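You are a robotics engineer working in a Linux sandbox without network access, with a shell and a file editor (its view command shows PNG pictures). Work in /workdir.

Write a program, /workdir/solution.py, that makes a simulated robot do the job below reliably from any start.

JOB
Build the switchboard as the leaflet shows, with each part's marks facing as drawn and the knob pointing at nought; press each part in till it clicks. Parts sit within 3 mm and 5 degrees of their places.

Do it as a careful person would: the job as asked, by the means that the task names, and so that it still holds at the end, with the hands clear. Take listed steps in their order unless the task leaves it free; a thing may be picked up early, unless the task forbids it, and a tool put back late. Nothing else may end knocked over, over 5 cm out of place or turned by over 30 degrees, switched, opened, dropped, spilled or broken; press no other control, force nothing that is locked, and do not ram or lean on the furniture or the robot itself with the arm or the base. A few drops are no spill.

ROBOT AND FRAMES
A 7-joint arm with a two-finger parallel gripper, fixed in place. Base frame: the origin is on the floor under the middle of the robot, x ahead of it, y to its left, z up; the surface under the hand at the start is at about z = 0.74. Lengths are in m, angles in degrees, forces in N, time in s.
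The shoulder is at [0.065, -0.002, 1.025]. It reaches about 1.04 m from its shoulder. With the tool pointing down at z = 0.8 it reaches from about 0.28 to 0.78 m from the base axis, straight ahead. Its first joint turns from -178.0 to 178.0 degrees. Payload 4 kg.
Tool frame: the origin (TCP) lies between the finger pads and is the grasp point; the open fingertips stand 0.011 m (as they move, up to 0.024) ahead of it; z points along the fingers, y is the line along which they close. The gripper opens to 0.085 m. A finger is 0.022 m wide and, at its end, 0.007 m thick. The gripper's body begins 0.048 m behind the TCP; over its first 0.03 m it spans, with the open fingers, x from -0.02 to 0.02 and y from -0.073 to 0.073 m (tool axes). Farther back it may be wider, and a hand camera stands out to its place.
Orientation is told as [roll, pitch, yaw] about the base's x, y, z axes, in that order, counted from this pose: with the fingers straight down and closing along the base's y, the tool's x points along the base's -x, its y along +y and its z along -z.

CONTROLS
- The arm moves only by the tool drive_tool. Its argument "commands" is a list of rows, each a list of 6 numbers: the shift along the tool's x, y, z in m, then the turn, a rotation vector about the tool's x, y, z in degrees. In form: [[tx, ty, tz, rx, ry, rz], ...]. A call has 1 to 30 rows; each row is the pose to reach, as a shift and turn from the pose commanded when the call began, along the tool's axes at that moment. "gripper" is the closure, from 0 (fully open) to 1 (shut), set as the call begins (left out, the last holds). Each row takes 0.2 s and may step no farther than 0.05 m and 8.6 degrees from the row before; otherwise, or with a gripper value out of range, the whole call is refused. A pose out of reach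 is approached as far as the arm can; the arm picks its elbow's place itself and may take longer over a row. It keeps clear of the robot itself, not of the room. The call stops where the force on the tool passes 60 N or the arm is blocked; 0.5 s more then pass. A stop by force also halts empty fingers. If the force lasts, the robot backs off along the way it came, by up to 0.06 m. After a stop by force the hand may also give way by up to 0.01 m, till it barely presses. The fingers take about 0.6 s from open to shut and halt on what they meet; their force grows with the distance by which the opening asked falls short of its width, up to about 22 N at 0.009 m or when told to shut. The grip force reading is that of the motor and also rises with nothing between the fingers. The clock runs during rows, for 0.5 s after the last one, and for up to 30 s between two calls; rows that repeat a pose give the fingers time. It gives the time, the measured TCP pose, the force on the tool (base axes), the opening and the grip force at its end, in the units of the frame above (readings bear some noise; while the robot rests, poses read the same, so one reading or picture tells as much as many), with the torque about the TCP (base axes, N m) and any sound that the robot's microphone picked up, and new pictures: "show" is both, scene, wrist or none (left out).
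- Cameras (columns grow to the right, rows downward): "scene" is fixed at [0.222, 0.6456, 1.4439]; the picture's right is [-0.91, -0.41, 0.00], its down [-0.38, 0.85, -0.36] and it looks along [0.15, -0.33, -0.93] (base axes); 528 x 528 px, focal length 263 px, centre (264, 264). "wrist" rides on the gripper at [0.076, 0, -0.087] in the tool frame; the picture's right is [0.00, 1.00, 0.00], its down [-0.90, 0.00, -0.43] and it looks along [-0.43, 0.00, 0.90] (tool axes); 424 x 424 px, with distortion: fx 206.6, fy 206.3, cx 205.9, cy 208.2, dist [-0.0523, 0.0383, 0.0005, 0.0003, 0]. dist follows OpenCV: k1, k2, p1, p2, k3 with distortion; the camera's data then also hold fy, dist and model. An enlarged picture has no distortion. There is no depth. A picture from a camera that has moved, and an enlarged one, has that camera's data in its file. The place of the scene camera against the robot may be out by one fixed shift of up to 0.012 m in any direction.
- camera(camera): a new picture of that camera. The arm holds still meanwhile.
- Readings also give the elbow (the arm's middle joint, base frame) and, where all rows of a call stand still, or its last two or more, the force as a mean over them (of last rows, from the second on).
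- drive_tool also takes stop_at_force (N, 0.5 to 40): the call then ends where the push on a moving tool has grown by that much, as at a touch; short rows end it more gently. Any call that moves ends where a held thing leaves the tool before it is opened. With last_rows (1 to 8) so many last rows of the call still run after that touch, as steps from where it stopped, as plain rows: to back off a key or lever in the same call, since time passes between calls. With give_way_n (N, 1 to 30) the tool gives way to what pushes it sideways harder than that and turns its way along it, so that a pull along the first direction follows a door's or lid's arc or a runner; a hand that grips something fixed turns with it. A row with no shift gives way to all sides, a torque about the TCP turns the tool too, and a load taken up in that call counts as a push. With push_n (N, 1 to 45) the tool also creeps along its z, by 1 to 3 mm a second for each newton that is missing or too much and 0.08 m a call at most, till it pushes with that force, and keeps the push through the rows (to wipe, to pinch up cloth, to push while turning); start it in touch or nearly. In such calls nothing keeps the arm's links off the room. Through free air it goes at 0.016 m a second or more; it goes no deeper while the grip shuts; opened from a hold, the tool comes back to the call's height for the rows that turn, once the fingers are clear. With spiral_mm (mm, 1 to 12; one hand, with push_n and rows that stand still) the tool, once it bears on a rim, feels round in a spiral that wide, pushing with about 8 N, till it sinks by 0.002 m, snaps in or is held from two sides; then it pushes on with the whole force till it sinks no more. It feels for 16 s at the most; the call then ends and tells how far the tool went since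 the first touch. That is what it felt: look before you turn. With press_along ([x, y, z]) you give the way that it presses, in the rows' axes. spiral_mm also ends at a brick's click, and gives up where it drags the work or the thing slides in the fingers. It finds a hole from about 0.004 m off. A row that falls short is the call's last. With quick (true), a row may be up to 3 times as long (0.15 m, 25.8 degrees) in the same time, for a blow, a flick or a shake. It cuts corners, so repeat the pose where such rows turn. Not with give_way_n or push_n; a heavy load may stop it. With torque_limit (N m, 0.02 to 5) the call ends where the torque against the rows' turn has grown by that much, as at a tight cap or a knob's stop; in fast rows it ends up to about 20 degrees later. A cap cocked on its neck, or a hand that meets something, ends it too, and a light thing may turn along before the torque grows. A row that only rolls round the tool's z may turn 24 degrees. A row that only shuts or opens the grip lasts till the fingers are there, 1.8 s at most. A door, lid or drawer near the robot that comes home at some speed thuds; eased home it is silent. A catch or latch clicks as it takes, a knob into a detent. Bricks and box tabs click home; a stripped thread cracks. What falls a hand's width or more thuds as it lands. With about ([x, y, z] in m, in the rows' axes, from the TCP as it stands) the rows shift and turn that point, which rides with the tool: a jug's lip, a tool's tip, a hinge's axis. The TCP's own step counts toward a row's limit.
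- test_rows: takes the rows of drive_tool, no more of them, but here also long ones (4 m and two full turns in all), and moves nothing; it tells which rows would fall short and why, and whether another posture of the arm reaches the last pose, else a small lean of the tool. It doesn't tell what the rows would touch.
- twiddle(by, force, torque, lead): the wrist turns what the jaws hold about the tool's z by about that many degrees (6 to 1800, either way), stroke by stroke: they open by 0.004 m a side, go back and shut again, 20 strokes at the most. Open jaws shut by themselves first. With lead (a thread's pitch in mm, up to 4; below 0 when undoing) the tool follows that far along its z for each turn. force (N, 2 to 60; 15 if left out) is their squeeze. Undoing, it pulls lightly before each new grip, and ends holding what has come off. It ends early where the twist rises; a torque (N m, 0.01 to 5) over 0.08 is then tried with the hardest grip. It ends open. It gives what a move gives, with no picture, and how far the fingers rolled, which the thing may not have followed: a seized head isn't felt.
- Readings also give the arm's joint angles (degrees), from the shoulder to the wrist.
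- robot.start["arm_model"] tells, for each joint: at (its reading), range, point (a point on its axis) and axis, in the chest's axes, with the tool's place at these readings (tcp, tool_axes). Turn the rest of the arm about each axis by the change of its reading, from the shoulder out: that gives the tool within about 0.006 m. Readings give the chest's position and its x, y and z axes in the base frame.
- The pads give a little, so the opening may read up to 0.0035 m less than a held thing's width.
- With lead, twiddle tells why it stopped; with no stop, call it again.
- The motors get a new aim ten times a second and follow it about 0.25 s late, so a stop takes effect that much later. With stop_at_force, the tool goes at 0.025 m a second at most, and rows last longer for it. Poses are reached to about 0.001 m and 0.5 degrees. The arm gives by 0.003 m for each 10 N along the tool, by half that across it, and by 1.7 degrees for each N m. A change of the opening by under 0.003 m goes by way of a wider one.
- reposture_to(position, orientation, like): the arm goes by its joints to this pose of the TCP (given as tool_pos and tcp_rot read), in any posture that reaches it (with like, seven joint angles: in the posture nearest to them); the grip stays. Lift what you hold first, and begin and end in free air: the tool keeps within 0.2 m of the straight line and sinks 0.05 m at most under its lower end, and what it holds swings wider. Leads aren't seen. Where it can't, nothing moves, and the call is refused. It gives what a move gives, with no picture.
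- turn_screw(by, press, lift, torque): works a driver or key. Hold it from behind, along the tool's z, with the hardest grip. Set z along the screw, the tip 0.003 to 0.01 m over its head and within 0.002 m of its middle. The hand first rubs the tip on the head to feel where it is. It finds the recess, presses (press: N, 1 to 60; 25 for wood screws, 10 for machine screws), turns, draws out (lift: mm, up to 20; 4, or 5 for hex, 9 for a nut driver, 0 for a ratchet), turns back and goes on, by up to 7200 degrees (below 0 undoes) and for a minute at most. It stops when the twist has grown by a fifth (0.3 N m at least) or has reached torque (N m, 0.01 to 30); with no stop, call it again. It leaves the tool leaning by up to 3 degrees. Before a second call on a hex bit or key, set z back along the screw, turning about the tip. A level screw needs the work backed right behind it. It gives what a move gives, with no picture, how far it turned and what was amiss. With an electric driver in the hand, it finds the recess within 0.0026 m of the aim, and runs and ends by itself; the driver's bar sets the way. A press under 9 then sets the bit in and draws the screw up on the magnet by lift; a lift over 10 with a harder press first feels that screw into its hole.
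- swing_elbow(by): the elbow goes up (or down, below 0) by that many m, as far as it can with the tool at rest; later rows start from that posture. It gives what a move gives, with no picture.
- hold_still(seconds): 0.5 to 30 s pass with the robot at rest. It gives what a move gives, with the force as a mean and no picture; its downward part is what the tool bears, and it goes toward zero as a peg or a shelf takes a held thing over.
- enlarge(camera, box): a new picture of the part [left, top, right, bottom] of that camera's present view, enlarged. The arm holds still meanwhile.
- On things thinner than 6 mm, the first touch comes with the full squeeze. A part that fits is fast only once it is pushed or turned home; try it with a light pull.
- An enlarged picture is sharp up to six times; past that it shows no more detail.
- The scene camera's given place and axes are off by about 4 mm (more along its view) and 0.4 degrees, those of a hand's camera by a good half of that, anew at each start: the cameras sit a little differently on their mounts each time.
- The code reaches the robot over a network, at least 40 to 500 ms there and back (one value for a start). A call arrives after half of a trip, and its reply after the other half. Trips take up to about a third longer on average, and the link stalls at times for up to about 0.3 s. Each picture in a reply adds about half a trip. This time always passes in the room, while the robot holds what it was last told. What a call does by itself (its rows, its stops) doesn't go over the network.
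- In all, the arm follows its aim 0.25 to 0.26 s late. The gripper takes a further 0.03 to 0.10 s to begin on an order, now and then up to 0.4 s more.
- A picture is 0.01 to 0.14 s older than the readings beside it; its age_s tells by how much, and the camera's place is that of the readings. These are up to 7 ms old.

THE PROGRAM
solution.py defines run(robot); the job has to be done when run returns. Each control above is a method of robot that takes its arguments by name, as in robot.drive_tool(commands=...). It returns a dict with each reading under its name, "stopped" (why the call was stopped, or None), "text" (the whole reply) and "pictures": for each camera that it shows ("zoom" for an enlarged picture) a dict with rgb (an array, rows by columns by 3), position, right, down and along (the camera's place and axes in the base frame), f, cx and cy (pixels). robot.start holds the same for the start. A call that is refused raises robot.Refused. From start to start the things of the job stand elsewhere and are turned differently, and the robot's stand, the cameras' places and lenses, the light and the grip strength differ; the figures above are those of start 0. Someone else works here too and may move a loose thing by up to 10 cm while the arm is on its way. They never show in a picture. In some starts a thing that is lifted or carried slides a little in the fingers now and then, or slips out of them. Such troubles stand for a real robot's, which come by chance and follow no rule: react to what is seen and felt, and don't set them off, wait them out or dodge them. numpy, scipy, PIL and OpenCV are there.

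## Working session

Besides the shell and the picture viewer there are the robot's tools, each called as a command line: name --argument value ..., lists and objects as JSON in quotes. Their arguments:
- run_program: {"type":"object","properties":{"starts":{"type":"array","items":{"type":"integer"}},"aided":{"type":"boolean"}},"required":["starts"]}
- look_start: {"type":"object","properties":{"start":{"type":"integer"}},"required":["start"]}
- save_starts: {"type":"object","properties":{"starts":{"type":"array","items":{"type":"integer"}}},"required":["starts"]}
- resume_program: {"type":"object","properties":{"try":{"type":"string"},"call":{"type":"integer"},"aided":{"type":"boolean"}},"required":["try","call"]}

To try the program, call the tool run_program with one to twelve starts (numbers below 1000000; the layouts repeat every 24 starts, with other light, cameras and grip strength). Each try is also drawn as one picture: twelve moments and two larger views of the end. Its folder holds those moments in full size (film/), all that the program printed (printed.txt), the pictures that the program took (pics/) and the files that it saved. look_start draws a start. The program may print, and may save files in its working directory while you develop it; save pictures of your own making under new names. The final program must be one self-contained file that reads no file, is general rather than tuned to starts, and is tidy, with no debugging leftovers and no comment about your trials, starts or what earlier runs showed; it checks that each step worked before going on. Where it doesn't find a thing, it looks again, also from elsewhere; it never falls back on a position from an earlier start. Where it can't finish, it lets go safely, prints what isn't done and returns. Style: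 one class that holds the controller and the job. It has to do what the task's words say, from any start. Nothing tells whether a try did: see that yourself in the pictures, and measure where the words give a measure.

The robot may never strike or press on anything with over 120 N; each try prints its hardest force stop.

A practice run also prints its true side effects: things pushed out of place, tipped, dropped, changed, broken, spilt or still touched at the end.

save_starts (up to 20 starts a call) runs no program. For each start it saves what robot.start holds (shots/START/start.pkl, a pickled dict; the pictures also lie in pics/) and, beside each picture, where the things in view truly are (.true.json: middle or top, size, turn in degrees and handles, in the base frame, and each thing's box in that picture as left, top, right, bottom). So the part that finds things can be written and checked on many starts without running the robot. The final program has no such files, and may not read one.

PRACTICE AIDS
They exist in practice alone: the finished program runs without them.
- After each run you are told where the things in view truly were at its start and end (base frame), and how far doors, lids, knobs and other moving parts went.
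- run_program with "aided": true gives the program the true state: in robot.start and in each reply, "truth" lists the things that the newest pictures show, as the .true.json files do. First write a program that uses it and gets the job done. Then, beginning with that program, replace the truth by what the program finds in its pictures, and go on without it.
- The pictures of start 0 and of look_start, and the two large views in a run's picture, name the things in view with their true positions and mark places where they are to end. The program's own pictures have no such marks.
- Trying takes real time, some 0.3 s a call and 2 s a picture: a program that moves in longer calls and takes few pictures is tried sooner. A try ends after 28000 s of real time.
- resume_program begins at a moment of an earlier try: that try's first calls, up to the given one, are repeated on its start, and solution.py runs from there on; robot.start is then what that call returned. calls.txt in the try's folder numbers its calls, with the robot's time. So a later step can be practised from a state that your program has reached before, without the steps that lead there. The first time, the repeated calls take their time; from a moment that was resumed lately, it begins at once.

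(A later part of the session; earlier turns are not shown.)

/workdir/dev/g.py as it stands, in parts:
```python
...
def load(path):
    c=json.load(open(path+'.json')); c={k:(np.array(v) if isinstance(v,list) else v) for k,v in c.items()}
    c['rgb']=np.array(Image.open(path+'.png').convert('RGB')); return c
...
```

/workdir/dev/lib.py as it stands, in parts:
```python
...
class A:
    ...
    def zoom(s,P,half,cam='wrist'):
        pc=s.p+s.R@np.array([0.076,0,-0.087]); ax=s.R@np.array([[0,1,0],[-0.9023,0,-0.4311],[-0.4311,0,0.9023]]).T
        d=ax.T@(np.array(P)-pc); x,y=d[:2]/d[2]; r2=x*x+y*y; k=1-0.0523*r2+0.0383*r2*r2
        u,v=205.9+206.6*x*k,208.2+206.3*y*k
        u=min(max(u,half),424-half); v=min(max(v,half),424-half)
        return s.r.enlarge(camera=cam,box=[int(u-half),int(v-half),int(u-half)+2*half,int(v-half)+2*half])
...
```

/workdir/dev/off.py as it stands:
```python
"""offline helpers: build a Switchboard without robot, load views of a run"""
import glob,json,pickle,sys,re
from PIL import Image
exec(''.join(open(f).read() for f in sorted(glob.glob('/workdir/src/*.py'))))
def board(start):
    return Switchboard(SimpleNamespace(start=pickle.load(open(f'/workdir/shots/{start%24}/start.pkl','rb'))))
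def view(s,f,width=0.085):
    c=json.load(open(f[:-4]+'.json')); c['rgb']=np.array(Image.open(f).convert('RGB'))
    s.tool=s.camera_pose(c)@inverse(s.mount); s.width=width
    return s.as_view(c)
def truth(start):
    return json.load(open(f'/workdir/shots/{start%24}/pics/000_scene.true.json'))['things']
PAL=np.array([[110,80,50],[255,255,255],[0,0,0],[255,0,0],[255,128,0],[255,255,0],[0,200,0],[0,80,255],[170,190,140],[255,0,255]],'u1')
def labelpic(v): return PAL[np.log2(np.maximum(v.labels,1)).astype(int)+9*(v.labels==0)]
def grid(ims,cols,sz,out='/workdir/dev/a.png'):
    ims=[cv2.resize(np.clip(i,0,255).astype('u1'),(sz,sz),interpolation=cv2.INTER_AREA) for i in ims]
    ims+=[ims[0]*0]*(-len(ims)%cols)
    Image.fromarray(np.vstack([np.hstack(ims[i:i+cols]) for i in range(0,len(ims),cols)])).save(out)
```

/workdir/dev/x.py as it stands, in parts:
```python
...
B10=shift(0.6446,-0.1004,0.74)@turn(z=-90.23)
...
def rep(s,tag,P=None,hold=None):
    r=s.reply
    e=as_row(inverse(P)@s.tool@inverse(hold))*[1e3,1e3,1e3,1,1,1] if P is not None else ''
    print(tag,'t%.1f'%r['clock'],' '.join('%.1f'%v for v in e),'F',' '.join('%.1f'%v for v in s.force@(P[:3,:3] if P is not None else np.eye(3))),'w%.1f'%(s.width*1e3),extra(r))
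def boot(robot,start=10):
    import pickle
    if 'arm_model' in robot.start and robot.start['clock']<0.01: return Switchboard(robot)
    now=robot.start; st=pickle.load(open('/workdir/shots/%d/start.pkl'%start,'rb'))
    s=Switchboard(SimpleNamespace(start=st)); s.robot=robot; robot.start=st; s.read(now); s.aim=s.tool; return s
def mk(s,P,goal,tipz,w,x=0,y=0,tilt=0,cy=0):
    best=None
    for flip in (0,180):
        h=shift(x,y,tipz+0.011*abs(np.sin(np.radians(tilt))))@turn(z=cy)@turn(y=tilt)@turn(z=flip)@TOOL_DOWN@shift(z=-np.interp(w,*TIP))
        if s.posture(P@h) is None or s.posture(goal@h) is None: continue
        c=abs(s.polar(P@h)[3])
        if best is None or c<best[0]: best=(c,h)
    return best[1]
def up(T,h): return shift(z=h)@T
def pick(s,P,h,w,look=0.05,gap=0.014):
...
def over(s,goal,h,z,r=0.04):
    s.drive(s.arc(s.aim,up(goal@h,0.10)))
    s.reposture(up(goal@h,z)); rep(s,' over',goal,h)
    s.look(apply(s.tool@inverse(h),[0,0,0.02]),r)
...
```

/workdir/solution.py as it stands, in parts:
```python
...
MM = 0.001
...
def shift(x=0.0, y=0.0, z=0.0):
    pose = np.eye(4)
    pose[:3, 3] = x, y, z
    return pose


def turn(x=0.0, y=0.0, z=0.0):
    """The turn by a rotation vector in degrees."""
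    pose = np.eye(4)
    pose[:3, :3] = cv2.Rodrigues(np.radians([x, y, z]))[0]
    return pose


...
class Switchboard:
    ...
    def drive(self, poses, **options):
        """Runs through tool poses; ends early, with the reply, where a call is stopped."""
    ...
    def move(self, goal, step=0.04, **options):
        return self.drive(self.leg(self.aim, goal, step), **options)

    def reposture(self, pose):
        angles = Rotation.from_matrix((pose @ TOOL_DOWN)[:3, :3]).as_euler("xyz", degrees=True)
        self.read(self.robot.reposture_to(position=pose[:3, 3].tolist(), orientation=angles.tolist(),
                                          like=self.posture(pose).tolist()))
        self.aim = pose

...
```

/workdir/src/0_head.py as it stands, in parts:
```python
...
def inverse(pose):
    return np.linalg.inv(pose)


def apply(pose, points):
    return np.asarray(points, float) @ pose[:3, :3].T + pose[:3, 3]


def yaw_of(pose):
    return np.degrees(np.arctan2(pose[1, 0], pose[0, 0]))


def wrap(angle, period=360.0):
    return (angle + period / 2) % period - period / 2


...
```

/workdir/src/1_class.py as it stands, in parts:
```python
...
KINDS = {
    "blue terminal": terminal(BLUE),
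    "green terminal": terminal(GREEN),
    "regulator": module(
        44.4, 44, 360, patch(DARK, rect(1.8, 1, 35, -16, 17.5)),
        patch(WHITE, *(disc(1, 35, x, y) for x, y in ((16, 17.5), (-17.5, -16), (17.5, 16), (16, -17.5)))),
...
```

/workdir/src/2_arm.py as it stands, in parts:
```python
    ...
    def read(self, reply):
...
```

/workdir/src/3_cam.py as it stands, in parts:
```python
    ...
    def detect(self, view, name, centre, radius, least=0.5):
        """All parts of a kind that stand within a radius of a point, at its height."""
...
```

View /workdir/dev/a.png

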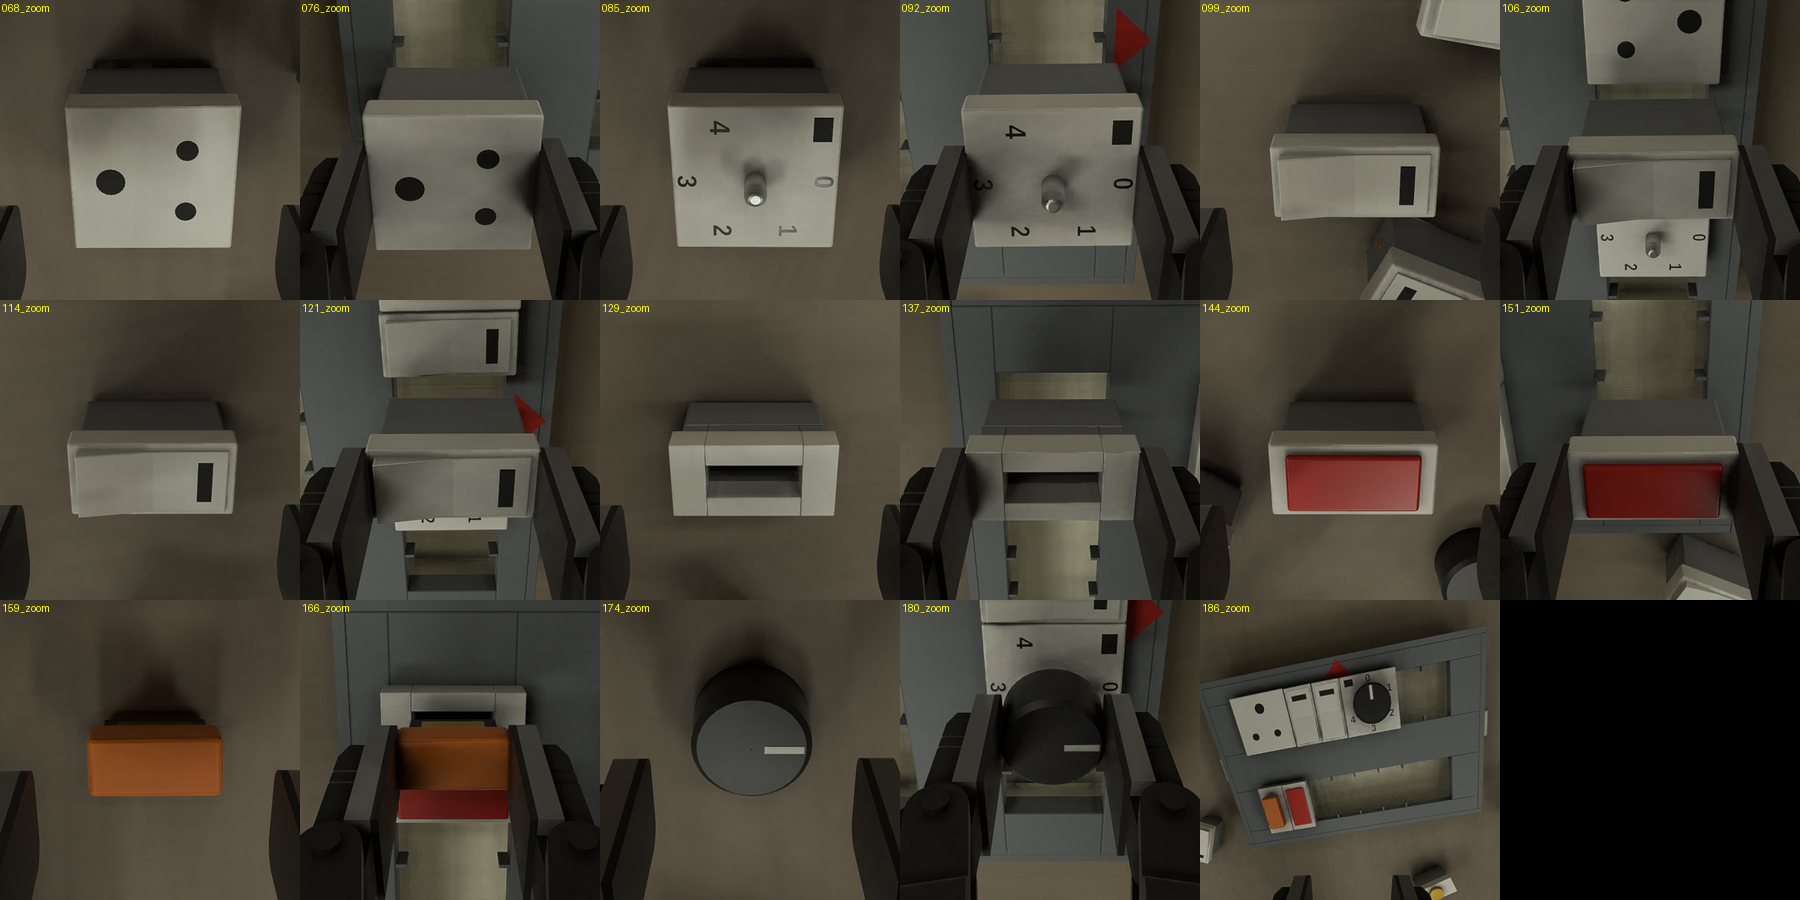

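```bash
cd /workdir
grep "touch\|spiral" runs/015_start10/printed.txt | head -3 | cut -c1-120
cat > dev/t5.py <<'E'
exec(open('dev/off.py').read())
import time
NM={'green earth terminal':'green terminal','blue neutral terminal':'blue terminal','grid frame':'frame','socket module':'socket','rocker switch':'rocker','fan regulator':'regulator','red indicator':'indicator','usb module':'usb','regulator knob':'knob'}
ST=((-0.14,-0.18),(-0.42,-0.18),(-0.42,0.16),(-0.14,0.16),(0.14,0.16),(0.42,0.16),(0.42,-0.18),(0.14,-0.18))
for st in map(int,sys.argv[1:]):
    s=board(st); d=f'runs/011_start{st}'; fs=sorted(glob.glob(d+'/pics/*zoom.png')); view(s,fs[0]); B=np.load(d+'/box.npy')
    hits=[]; t0=time.time()
    for (x,y),f in zip(ST,fs[-8:]):
        v=view(s,f); P=apply(B,[x,y,0])
        for n in KINDS:
            if n!='box': hits+=[(sc,n,p) for sc,p in s.detect(v,n,P,0.22,0.3)]
    hits.sort(key=lambda h:-h[0]); keep=[]
    for h in hits:
        if all(np.linalg.norm(h[2][:2,3]-k[2][:2,3])>0.02 for k in keep): keep.append(h)
    T=[(NM.get(t['name'],t['name']),np.array(t['centre'][:2]),t['yaw']) for t in truth(st)]
    print('start',st,'time %.0f'%(time.time()-t0)); out=[]
    for sc,n,p in keep:
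        m=[t for t in T if np.linalg.norm(t[1]-p[:2,3])<0.015]
        sec=max([h[0] for h in hits if h[1]!=n and np.linalg.norm(h[2][:2,3]-p[:2,3])<0.02],default=0)
        if m: T=[t for t in T if t is not m[0]]
        out.append('%s %.2f/%.2f '%(n,sc,sec)+('(%s%.0fmm %.0f)'%('' if m[0][0]==n else 'WRONG '+m[0][0],1e3*np.linalg.norm(m[0][1]-p[:2,3]),wrap(m[0][2]-yaw_of(p),KINDS[n].symmetry)) if m else '?%s'%np.round(apply(inverse(B),p[:3,3])[:2],2)))
    print('; '.join(out)); print('MISSED',[t[0] for t in T])
E
python3 dev/t5.py 4 19
```

```text
 touch t119.3 0.4 -0.2 1.5 -0.1 0.1 0.0 F -1.6 -0.6 1.4 w44.8 stopped in row 13: the force on the tool chan
 spiral t127.3 0.5 -0.2 1.4 0.0 -0.2 0.2 F 0.1 -0.3 0.2 w45.3 the tool went since the first touch: [0.0, 0.0001, 0.0] | 
 touch t150.6 1.1 0.2 1.7 -0.1 -0.1 -0.3 F 0.7 -2.7 1.2 w45.3 heard: snap | stopped in row 13: the force on the tool cha
start 4 time 27
regulator 1.00/0.66 (7mm 1); socket 1.00/0.76 (7mm -0); rocker 1.00/0.61 (6mm -0); rocker 1.00/0.00 (6mm -1); fuse carrier 1.00/0.00 ?[ 0.02 -0.23]; fuse module 1.00/0.47 (8mm 1); rocker 1.00/0.00 (4mm 1); bell push 1.00/0.00 (6mm -0); socket 1.00/0.58 (5mm -0); knob 1.00/0.00 ?[ 0.16 -0.04]; cover 1.00/0.82 ?[0.25 0.15]; indicator 1.00/0.00 (6mm -0); usb 1.00/0.42 (7mm 0); usb 1.00/0.41 (6mm -0); rocker 0.97/0.37 (4mm -3); frame 0.94/0.80 (8mm -1); rocker 0.92/0.50 ?[0.23 0.26]; green terminal 0.91/0.00 (7mm -1); blue terminal 0.91/0.00 (9mm -1); knob 0.89/0.99 ?[0.23 0.14]; rocker 0.89/0.33 (7mm -1); rocker 0.87/0.39 ?[-0.08 -0.4 ]; rocker 0.87/0.44 ?[-0.2 -0.4]; regulator 0.86/0.00 ?[0.1  0.28]; rocker 0.83/0.36 ?[0.24 0.3 ]; regulator 0.82/0.70 ?[-0.14  0.31]; rocker 0.81/0.45 ?[-0.35 -0.4 ]; rocker 0.81/0.75 ?[-0.03  0.27]; knob 0.78/0.00 ?[0.29 0.15]; rocker 0.78/0.37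 ?[-0.27 -0.4 ]; rocker 0.76/0.44 ?[0.12 0.26]; knob 0.73/0.00 ?[0.31 0.15]; regulator 0.70/0.60 ?[-0.14  0.27]; knob 0.70/0.00 ?[0.19 0.14]; rocker 0.67/0.56 ?[ 0.32 -0.4 ]; rocker 0.64/0.36 ?[ 0.07 -0.4 ]; rocker 0.63/0.48 ?[ 0.48 -0.39]; rocker 0.62/0.52 ?[0.2  0.32]; rocker 0.61/0.39 ?[-0.06  0.27]; fuse module 0.60/0.00 ?[0.03 0.34]; rocker 0.60/0.00 ?[ 0.  -0.4]; rocker 0.59/0.48 ?[0.12 0.31]; knob 0.59/0.45 ?[0.05 0.29]; rocker 0.58/0.00 ?[0.07 0.04]; fuse module 0.58/0.55 ?[0.21 0.26]; rocker 0.56/0.39 ?[-0.05 -0.4 ]; rocker 0.56/0.45 ?[-0.11  0.27]; rocker 0.56/0.56 ?[ 0.35 -0.4 ]; rocker 0.55/0.00 ?[ 0.1 -0.4]; rocker 0.55/0.43 ?[-0.01  0.31]; rocker 0.55/0.44 ?[-0.22 -0.4 ]; rocker 0.53/0.33 ?[ 0.13 -0.4 ]; rocker 0.52/0.46 ?[ 0.3 -0.4]; rocker 0.51/0.45 ?[-0.38 -0.4 ]; fuse module 0.49/0.31 ?[0.03 0.3 ]; rocker 0.49/0.52 ?[ 0.26 -0.04]; regulator 0.48/0.48 ?[0.07 0.27]; fuse module 0.46/0.37 ?[0.01 0.31]; fuse module 0.45/0.00 ?[0.01 0.35]; rocker 0.45/0.32 ?[ 0.37 -0.39]; knob 0.44/0.00 ?[0.03 0.37]; fuse module 0.44/0.44 ?[-0.21  0.06]; rocker 0.44/0.39 ?[-0.08  0.27]; fuse module 0.44/0.41 ?[0.15 0.34]; fuse module 0.44/0.50 ?[0.22 0.28]; fuse module 0.43/0.00 ?[0.02 0.27]; blue terminal 0.43/0.00 ?[-0.36 -0.02]; fuse module 0.41/0.39 ?[0.07 0.31]; rocker 0.40/0.00 ?[-0.51 -0.4 ]; fuse module 0.40/0.00 ?[ 0.06 -0.05]; fuse module 0.39/0.77 ?[-0.23 -0.09]; green terminal 0.37/0.00 ?[-0.05 -0.11]; regulator 0.37/0.00 ?[0.03 0.05]; fuse module 0.37/0.55 ?[0.19 0.26]; cover 0.36/0.00 ?[-0.27  0.2 ]; rocker 0.36/0.00 ?[-0.48 -0.4 ]; rocker 0.35/0.00 ?[ 0.25 -0.39]; fuse module 0.34/0.00 ?[0.06 0.34]; fuse module 0.34/1.00 ?[-0.31 -0.06]; rocker 0.32/0.00 ?[ 0.2 -0.4]; fuse module 0.32/0.00 ?[ 0.02 -0.06]; fuse module 0.30/0.00 ?[-0.29 -0.39]; rocker 0.30/0.00 ?[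 0.4  -0.39]
MISSED []
start 19 time 21
frame 1.00/0.64 (2mm 0); fuse module 1.00/0.39 (1mm -1); bell push 1.00/0.00 (1mm 0); usb 1.00/0.46 (3mm -1); fuse carrier 1.00/0.00 ?[ 0.41 -0.11]; knob 1.00/0.00 ?[ 0.24 -0.17]; usb 1.00/0.38 (2mm 1); indicator 1.00/0.00 (1mm -1); green terminal 0.92/0.00 (2mm -2); rocker 0.88/0.00 ?[-0.18 -0.4 ]; rocker 0.86/0.59 ?[0.23 0.28]; rocker 0.82/0.00 ?[-0.07 -0.4 ]; cover 0.81/0.66 ?[0.34 0.14]; knob 0.79/0.00 ?[0.4  0.13]; regulator 0.78/0.69 ?[-0.14  0.32]; rocker 0.76/0.00 ?[ 0.09 -0.4 ]; knob 0.74/0.00 ?[0.28 0.14]; rocker 0.73/0.33 ?[-0.33 -0.4 ]; rocker 0.70/0.00 ?[-0.52 -0.4 ]; regulator 0.70/0.69 ?[0.11 0.28]; rocker 0.70/0.37 (6mm 41); rocker 0.69/0.59 ?[0.24 0.3 ]; regulator 0.68/0.56 ?[-0.14  0.28]; rocker 0.66/0.60 ?[-0.2  -0.17]; rocker 0.65/0.45 (5mm 40); rocker 0.65/0.62 (5mm 55); regulator 0.63/0.44 ?[-0.04  0.28]; fuse module 0.62/0.33 ?[0.21 0.27]; knob 0.61/0.00 ?[0.37 0.13]; knob 0.61/0.77 ?[0.32 0.14]; fuse module 0.61/0.49 ?[0.04 0.28]; regulator 0.61/0.46 ?[0.04 0.35]; rocker 0.60/0.53 ?[0.12 0.32]; knob 0.60/0.00 ?[0.3  0.14]; regulator 0.60/0.58 ?[-0.02  0.32]; rocker 0.59/0.47 ?[-0.06  0.28]; regulator 0.58/0.55 ?[0.08 0.32]; rocker 0.57/0.00 ?[-0.  -0.4]; rocker 0.57/0.00 ?[ 0.31 -0.4 ]; rocker 0.55/0.52 ?[0.21 0.31]; rocker 0.55/0.00 ?[-0.26 -0.4 ]; regulator 0.55/0.44 ?[0.08 0.28]; green terminal 0.54/0.00 ?[ 0.01 -0.17]; rocker 0.54/0.00 ?[ 0.48 -0.4 ]; rocker 0.54/0.00 ?[-0.49 -0.4 ]; rocker 0.54/0.32 (WRONG socket5mm -19); rocker 0.54/0.51 ?[0.01 0.32]; fuse module 0.52/0.00 ?[-0.31 -0.4 ]; fuse module 0.51/0.49 ?[0.04 0.31]; fuse module 0.50/0.00 ?[0.14 0.27]; rocker 0.50/0.36 (2mm 5); fuse module 0.50/0.00 ?[0.02 0.28]; rocker 0.49/0.00 ?[-0.04 -0.4 ]; green terminal 0.44/0.00 ?[-0.01 -0.2 ]; fuse module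 0.44/0.51 ?[-0.31 -0.02]; fuse module 0.44/0.00 ?[0.18 0.33]; fuse module 0.43/0.41 ?[0.18 0.27]; rocker 0.43/0.32 ?[-0.22 -0.4 ]; rocker 0.42/0.33 ?[-0.36 -0.4 ]; regulator 0.40/0.33 ?[-0.11  0.32]; rocker 0.39/0.44 ?[-0.    0.27]; cover 0.39/0.00 ?[-0.26  0.21]; rocker 0.38/0.00 ?[ 0.13 -0.4 ]; fuse module 0.37/0.59 ?[-0.32 -0.06]; fuse module 0.37/0.33 ?[-0.1  0.3]; cover 0.36/0.00 ?[-0.33  0.21]; fuse module 0.35/0.00 ?[-0.11  0.28]; rocker 0.33/0.00 (0mm 1); fuse module 0.32/0.47 ?[-0.09  0.27]; regulator 0.31/0.51 ?[0.01 0.34]
MISSED ['blue terminal', 'socket', 'regulator']
```

```bash
cd /workdir && python3 - <<'E'
exec(open('dev/off.py').read())
ims=[];lab=[]
for st,idx in ((19,(0,1,2,3)),):
    s=board(st); fs=sorted(glob.glob(f'runs/011_start{st}/pics/*zoom.png')); view(s,fs[0])
    for i in idx:
        v=view(s,fs[-8+i]); ims.append(np.array(Image.open(fs[-8+i]).convert('RGB'))); lab.append(labelpic(v))
grid(ims+lab,4,424)
E
```

```text
(no output)
```

View /workdir/dev/a.png

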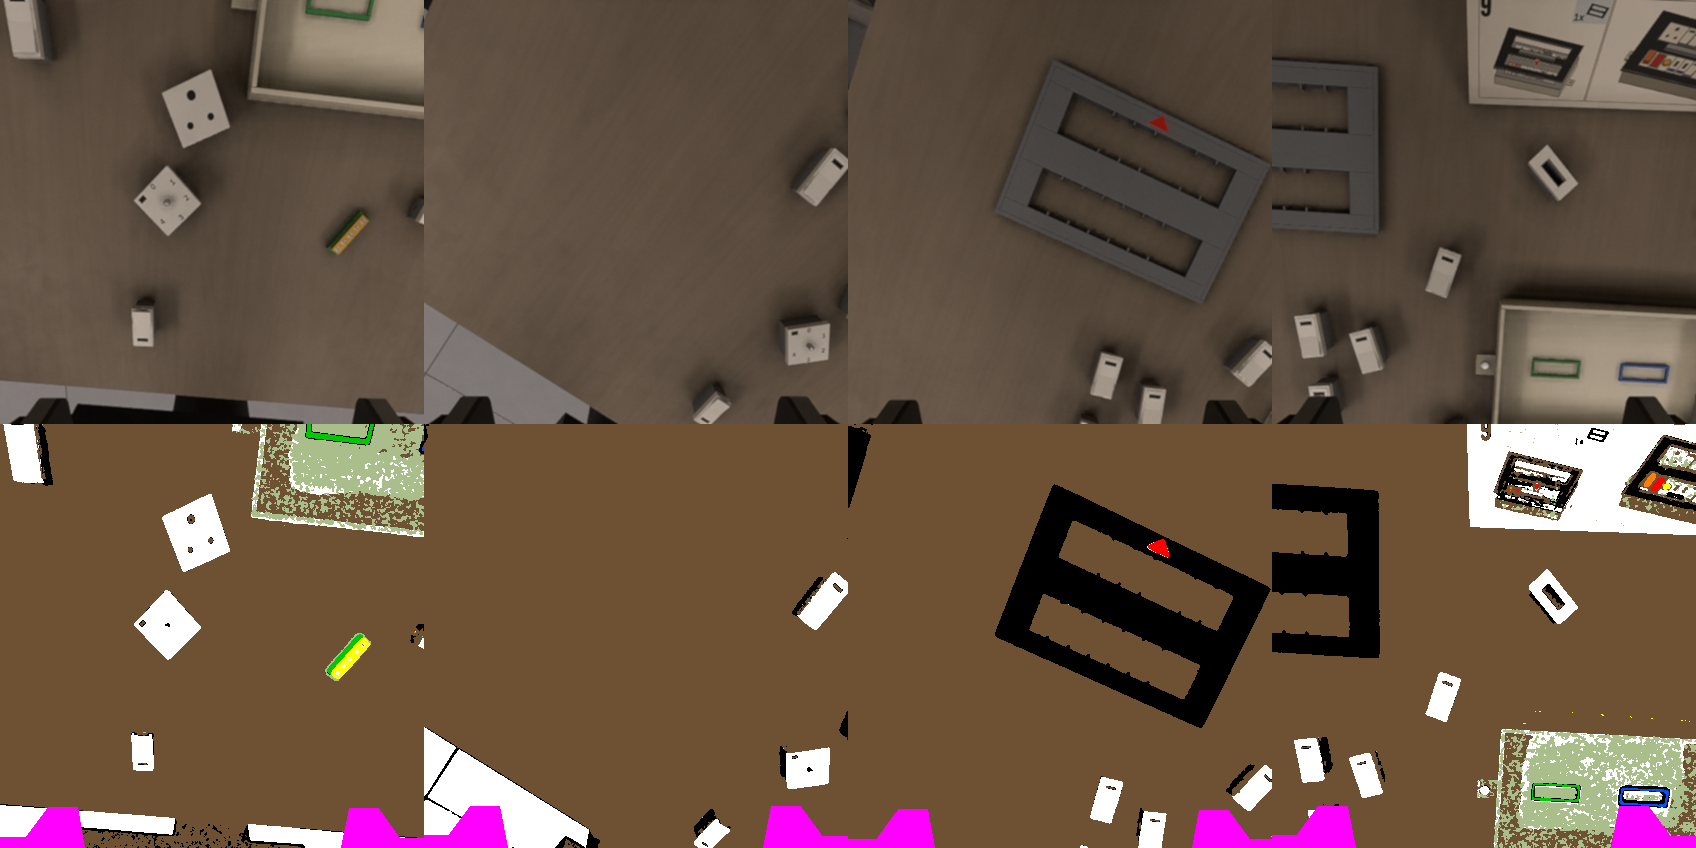

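```bash
cd /workdir && head -8 runs/015_start10/printed.txt | cut -c1-220
cat > dev/e3.py <<'E'
def run(robot):
    s=boot(robot)
    rd=s.read
    def read(r):
        if 'heard' in r: print('   HEARD',r['clock'],r['heard'])
        return rd(r)
    s.read=read
    F=B10@shift(z=0.024)
    L=[((0.559,0.232,-1),(-67.5,37.5),(1.5,0))]
    for (x,y,a),g,off in L:
        P=shift(x,y,0.74)@turn(z=a); goal=F@shift(g[0]*MM,g[1]*MM); off=np.array(off)*MM
        h=mk(s,P,goal,0.028,0.0446); h=pick(s,P,h,0.0446,0)
        over(s,goal@shift(*off),h,0.045,0.045)
        for k in range(3):
            s.move(goal@shift(*off,-0.006)@h,0.004,stop_at_force=8); rep(s,' touch',goal,h)
            s.drive([s.aim]*3); rep(s,' still',goal,h)
            s.move(up(s.aim,-0.002)); rep(s,' press',goal,h)
            s.move(up(s.aim,0.008),0.002); rep(s,' pull',goal,h)
            s.reposture(up(goal@h,0.04))
E
cat src/*.py dev/x.py dev/e3.py > solution.py; python3 -m py_compile solution.py
```

```text
 pre t104.3 -0.2 0.8 29.7 0.1 0.2 0.1 F -0.1 -0.1 0.0 w58.4 
 down t106.3 0.5 -0.0 -2.6 0.1 0.2 0.1 F 0.3 -0.7 -0.1 w58.4 
 over t115.6 0.1 -0.5 44.7 -0.1 0.1 0.1 F -0.5 -0.2 -0.2 w44.8 
 touch t119.3 0.4 -0.2 1.5 -0.1 0.1 0.0 F -1.6 -0.6 1.4 w44.8 stopped in row 13: the force on the tool chan
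 spiral t127.3 0.5 -0.2 1.4 0.0 -0.2 0.2 F 0.1 -0.3 0.2 w45.3 the tool went since the first touch: [0.0, 0.0001, 0.0] | stopped in row 6: it sank and bears again, or is held from two sides; the commanded pose is now the 
 pre t136.1 -0.2 0.3 30.0 -0.2 -0.4 0.1 F 0.7 0.2 0.2 w58.1 
 down t138.1 1.3 0.2 0.1 -0.2 -0.4 0.1 F -0.3 -0.0 -0.5 w58.1 
 over t147.0 -0.1 0.1 45.3 0.0 0.0 -0.2 F 0.2 -0.3 -0.3 w45.3 
```

resume_program --try "014_start10" --call 49

```text
start 10: the program ran to its end; ended at 139 s after 23 calls; force stops 0; side effects: board socket0 is still touched; picture: runs/016_start10/film.png
truly, at the start (base frame, m): green earth terminal middle [0.433, -0.25, 0.748], turned 109.0 degrees; blue neutral terminal middle [0.425, -0.333, 0.748], turned 34.0 degrees; grid frame middle [0.767, 0.242, 0.745], turned 92.0 degrees; socket module middle [0.559, 0.232, 0.757], turned -1.0 degrees; rocker switch middle [0.552, 0.127, 0.759], turned -92.0 degrees; rocker switch middle [0.593, 0.173, 0.759], turned -102.0 degrees; fan regulator middle [0.552, 0.361, 0.762], turned -165.0 degrees; rocker switch middle [0.577, 0.079, 0.759], turned 62.0 degrees; rocker switch middle [0.447, 0.192, 0.759], turned -102.0 degrees; fuse module middle [0.37, -0.074, 0.757], turned 85.0 degrees; red indicator middle [0.624, -0.32, 0.759], turned 39.0 degrees; bell push middle [0.469, -0.173, 0.76], turned 20.0 degrees; usb module middle [0.843, -0.221, 0.757], turned 61.0 degrees; usb module middle [0.518, -0.362, 0.757], turned 148.0 degrees; rocker switch middle [0.375, 0.02, 0.759], turned -147.0 degrees; socket module middle [0.561, -0.286, 0.757], turned 95.0 degrees
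truly, at the end (base frame, m): green earth terminal middle [0.645, -0.05, 0.753], turned -90.0 degrees; blue neutral terminal middle [0.645, -0.15, 0.752], turned -90.0 degrees; grid frame middle [0.645, -0.1, 0.784], turned -90.0 degrees; socket module middle [0.682, -0.033, 0.822], turned -90.0 degrees; rocker switch middle [0.552, 0.127, 0.759], turned -92.0 degrees; rocker switch middle [0.593, 0.173, 0.759], turned -102.0 degrees; fan regulator middle [0.552, 0.361, 0.762], turned -165.0 degrees; rocker switch middle [0.577, 0.079, 0.759], turned 62.0 degrees; rocker switch middle [0.447, 0.192, 0.759], turned -102.0 degrees; fuse module middle [0.37, -0.074, 0.757], turned 85.0 degrees; red indicator middle [0.624, -0.32, 0.759], turned 39.0 degrees; bell push middle [0.469, -0.173, 0.76], turned 20.0 degrees; usb module middle [0.843, -0.221, 0.757], turned 61.0 degrees; usb module middle [0.518, -0.362, 0.757], turned 148.0 degrees; rocker switch middle [0.375, 0.02, 0.759], turned -147.0 degrees; socket module middle [0.561, -0.286, 0.757], turned 95.0 degrees
 pre t104.3 -0.2 0.4 29.9 0.0 0.3 -0.1 F -0.1 -0.1 0.0 w58.4 
 down t106.1 -0.2 0.2 -2.6 -0.1 0.4 -0.1 F 0.3 0.2 -0.2 w58.4 
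 over t115.2 -0.2 0.0 45.2 0.1 0.1 0.0 F 0.2 -0.4 -1.0 w45.2 
   HEARD 118.9 snap
 touch t118.9 0.2 0.2 -0.9 0.1 -0.0 0.1 F -2.1 -0.3 0.2 w45.2 heard: snap | stopped in row 13: the force on the tool chan
 still t120.2 0.2 0.1 -0.9 0.1 -0.0 0.1 F -2.7 0.1 -0.4 w45.2 
 press t121.0 0.2 0.2 -0.9 0.1 -0.0 0.1 F -2.5 -0.6 2.5 w45.2 
   HEARD 122.4 pop
 pull t122.4 0.6 0.2 6.5 0.2 0.3 0.1 F -2.2 0.4 0.3 w45.2 heard: pop
   HEARD 126.7 snap
 touch t126.7 0.1 0.2 -0.9 0.1 0.1 0.1 F -2.0 1.6 0.4 w44.6 heard: snap | stopped in row 12: the force on the tool chan
 still t127.9 0.1 0.2 -0.9 0.1 0.1 0.1 F -3.7 0.3 -0.3 w44.6 
 press t128.8 0.1 0.3 -0.9 0.1 0.1 0.1 F -2.6 0.9 1.6 w44.6 
   HEARD 130.2 pop
 pull t130.2 0.5 0.0 5.1 0.2 0.3 0.1 F -3.1 -0.0 -0.3 w44.6 heard: pop
   HEARD 134.5 snap
 touch t134.5 -0.0 0.2 -1.0 0.1 0.2 0.1 F -1.6 0.3 1.1 w44.6 heard: snap | stopped in row 12: the force on the tool chan
 still t135.7 -0.0 0.1 -1.0 0.1 0.2 0.1 F -3.1 0.3 -0.3 w44.6 
 press t136.5 -0.0 0.2 -1.0 0.1 0.2 0.1 F -1.9 -1.3 1.8 w44.6 
   HEARD 137.9 pop
 pull t137.9 0.4 0.2 5.5 0.2 0.3 0.2 F -2.5 0.5 -0.3 w44.6 heard: pop
```

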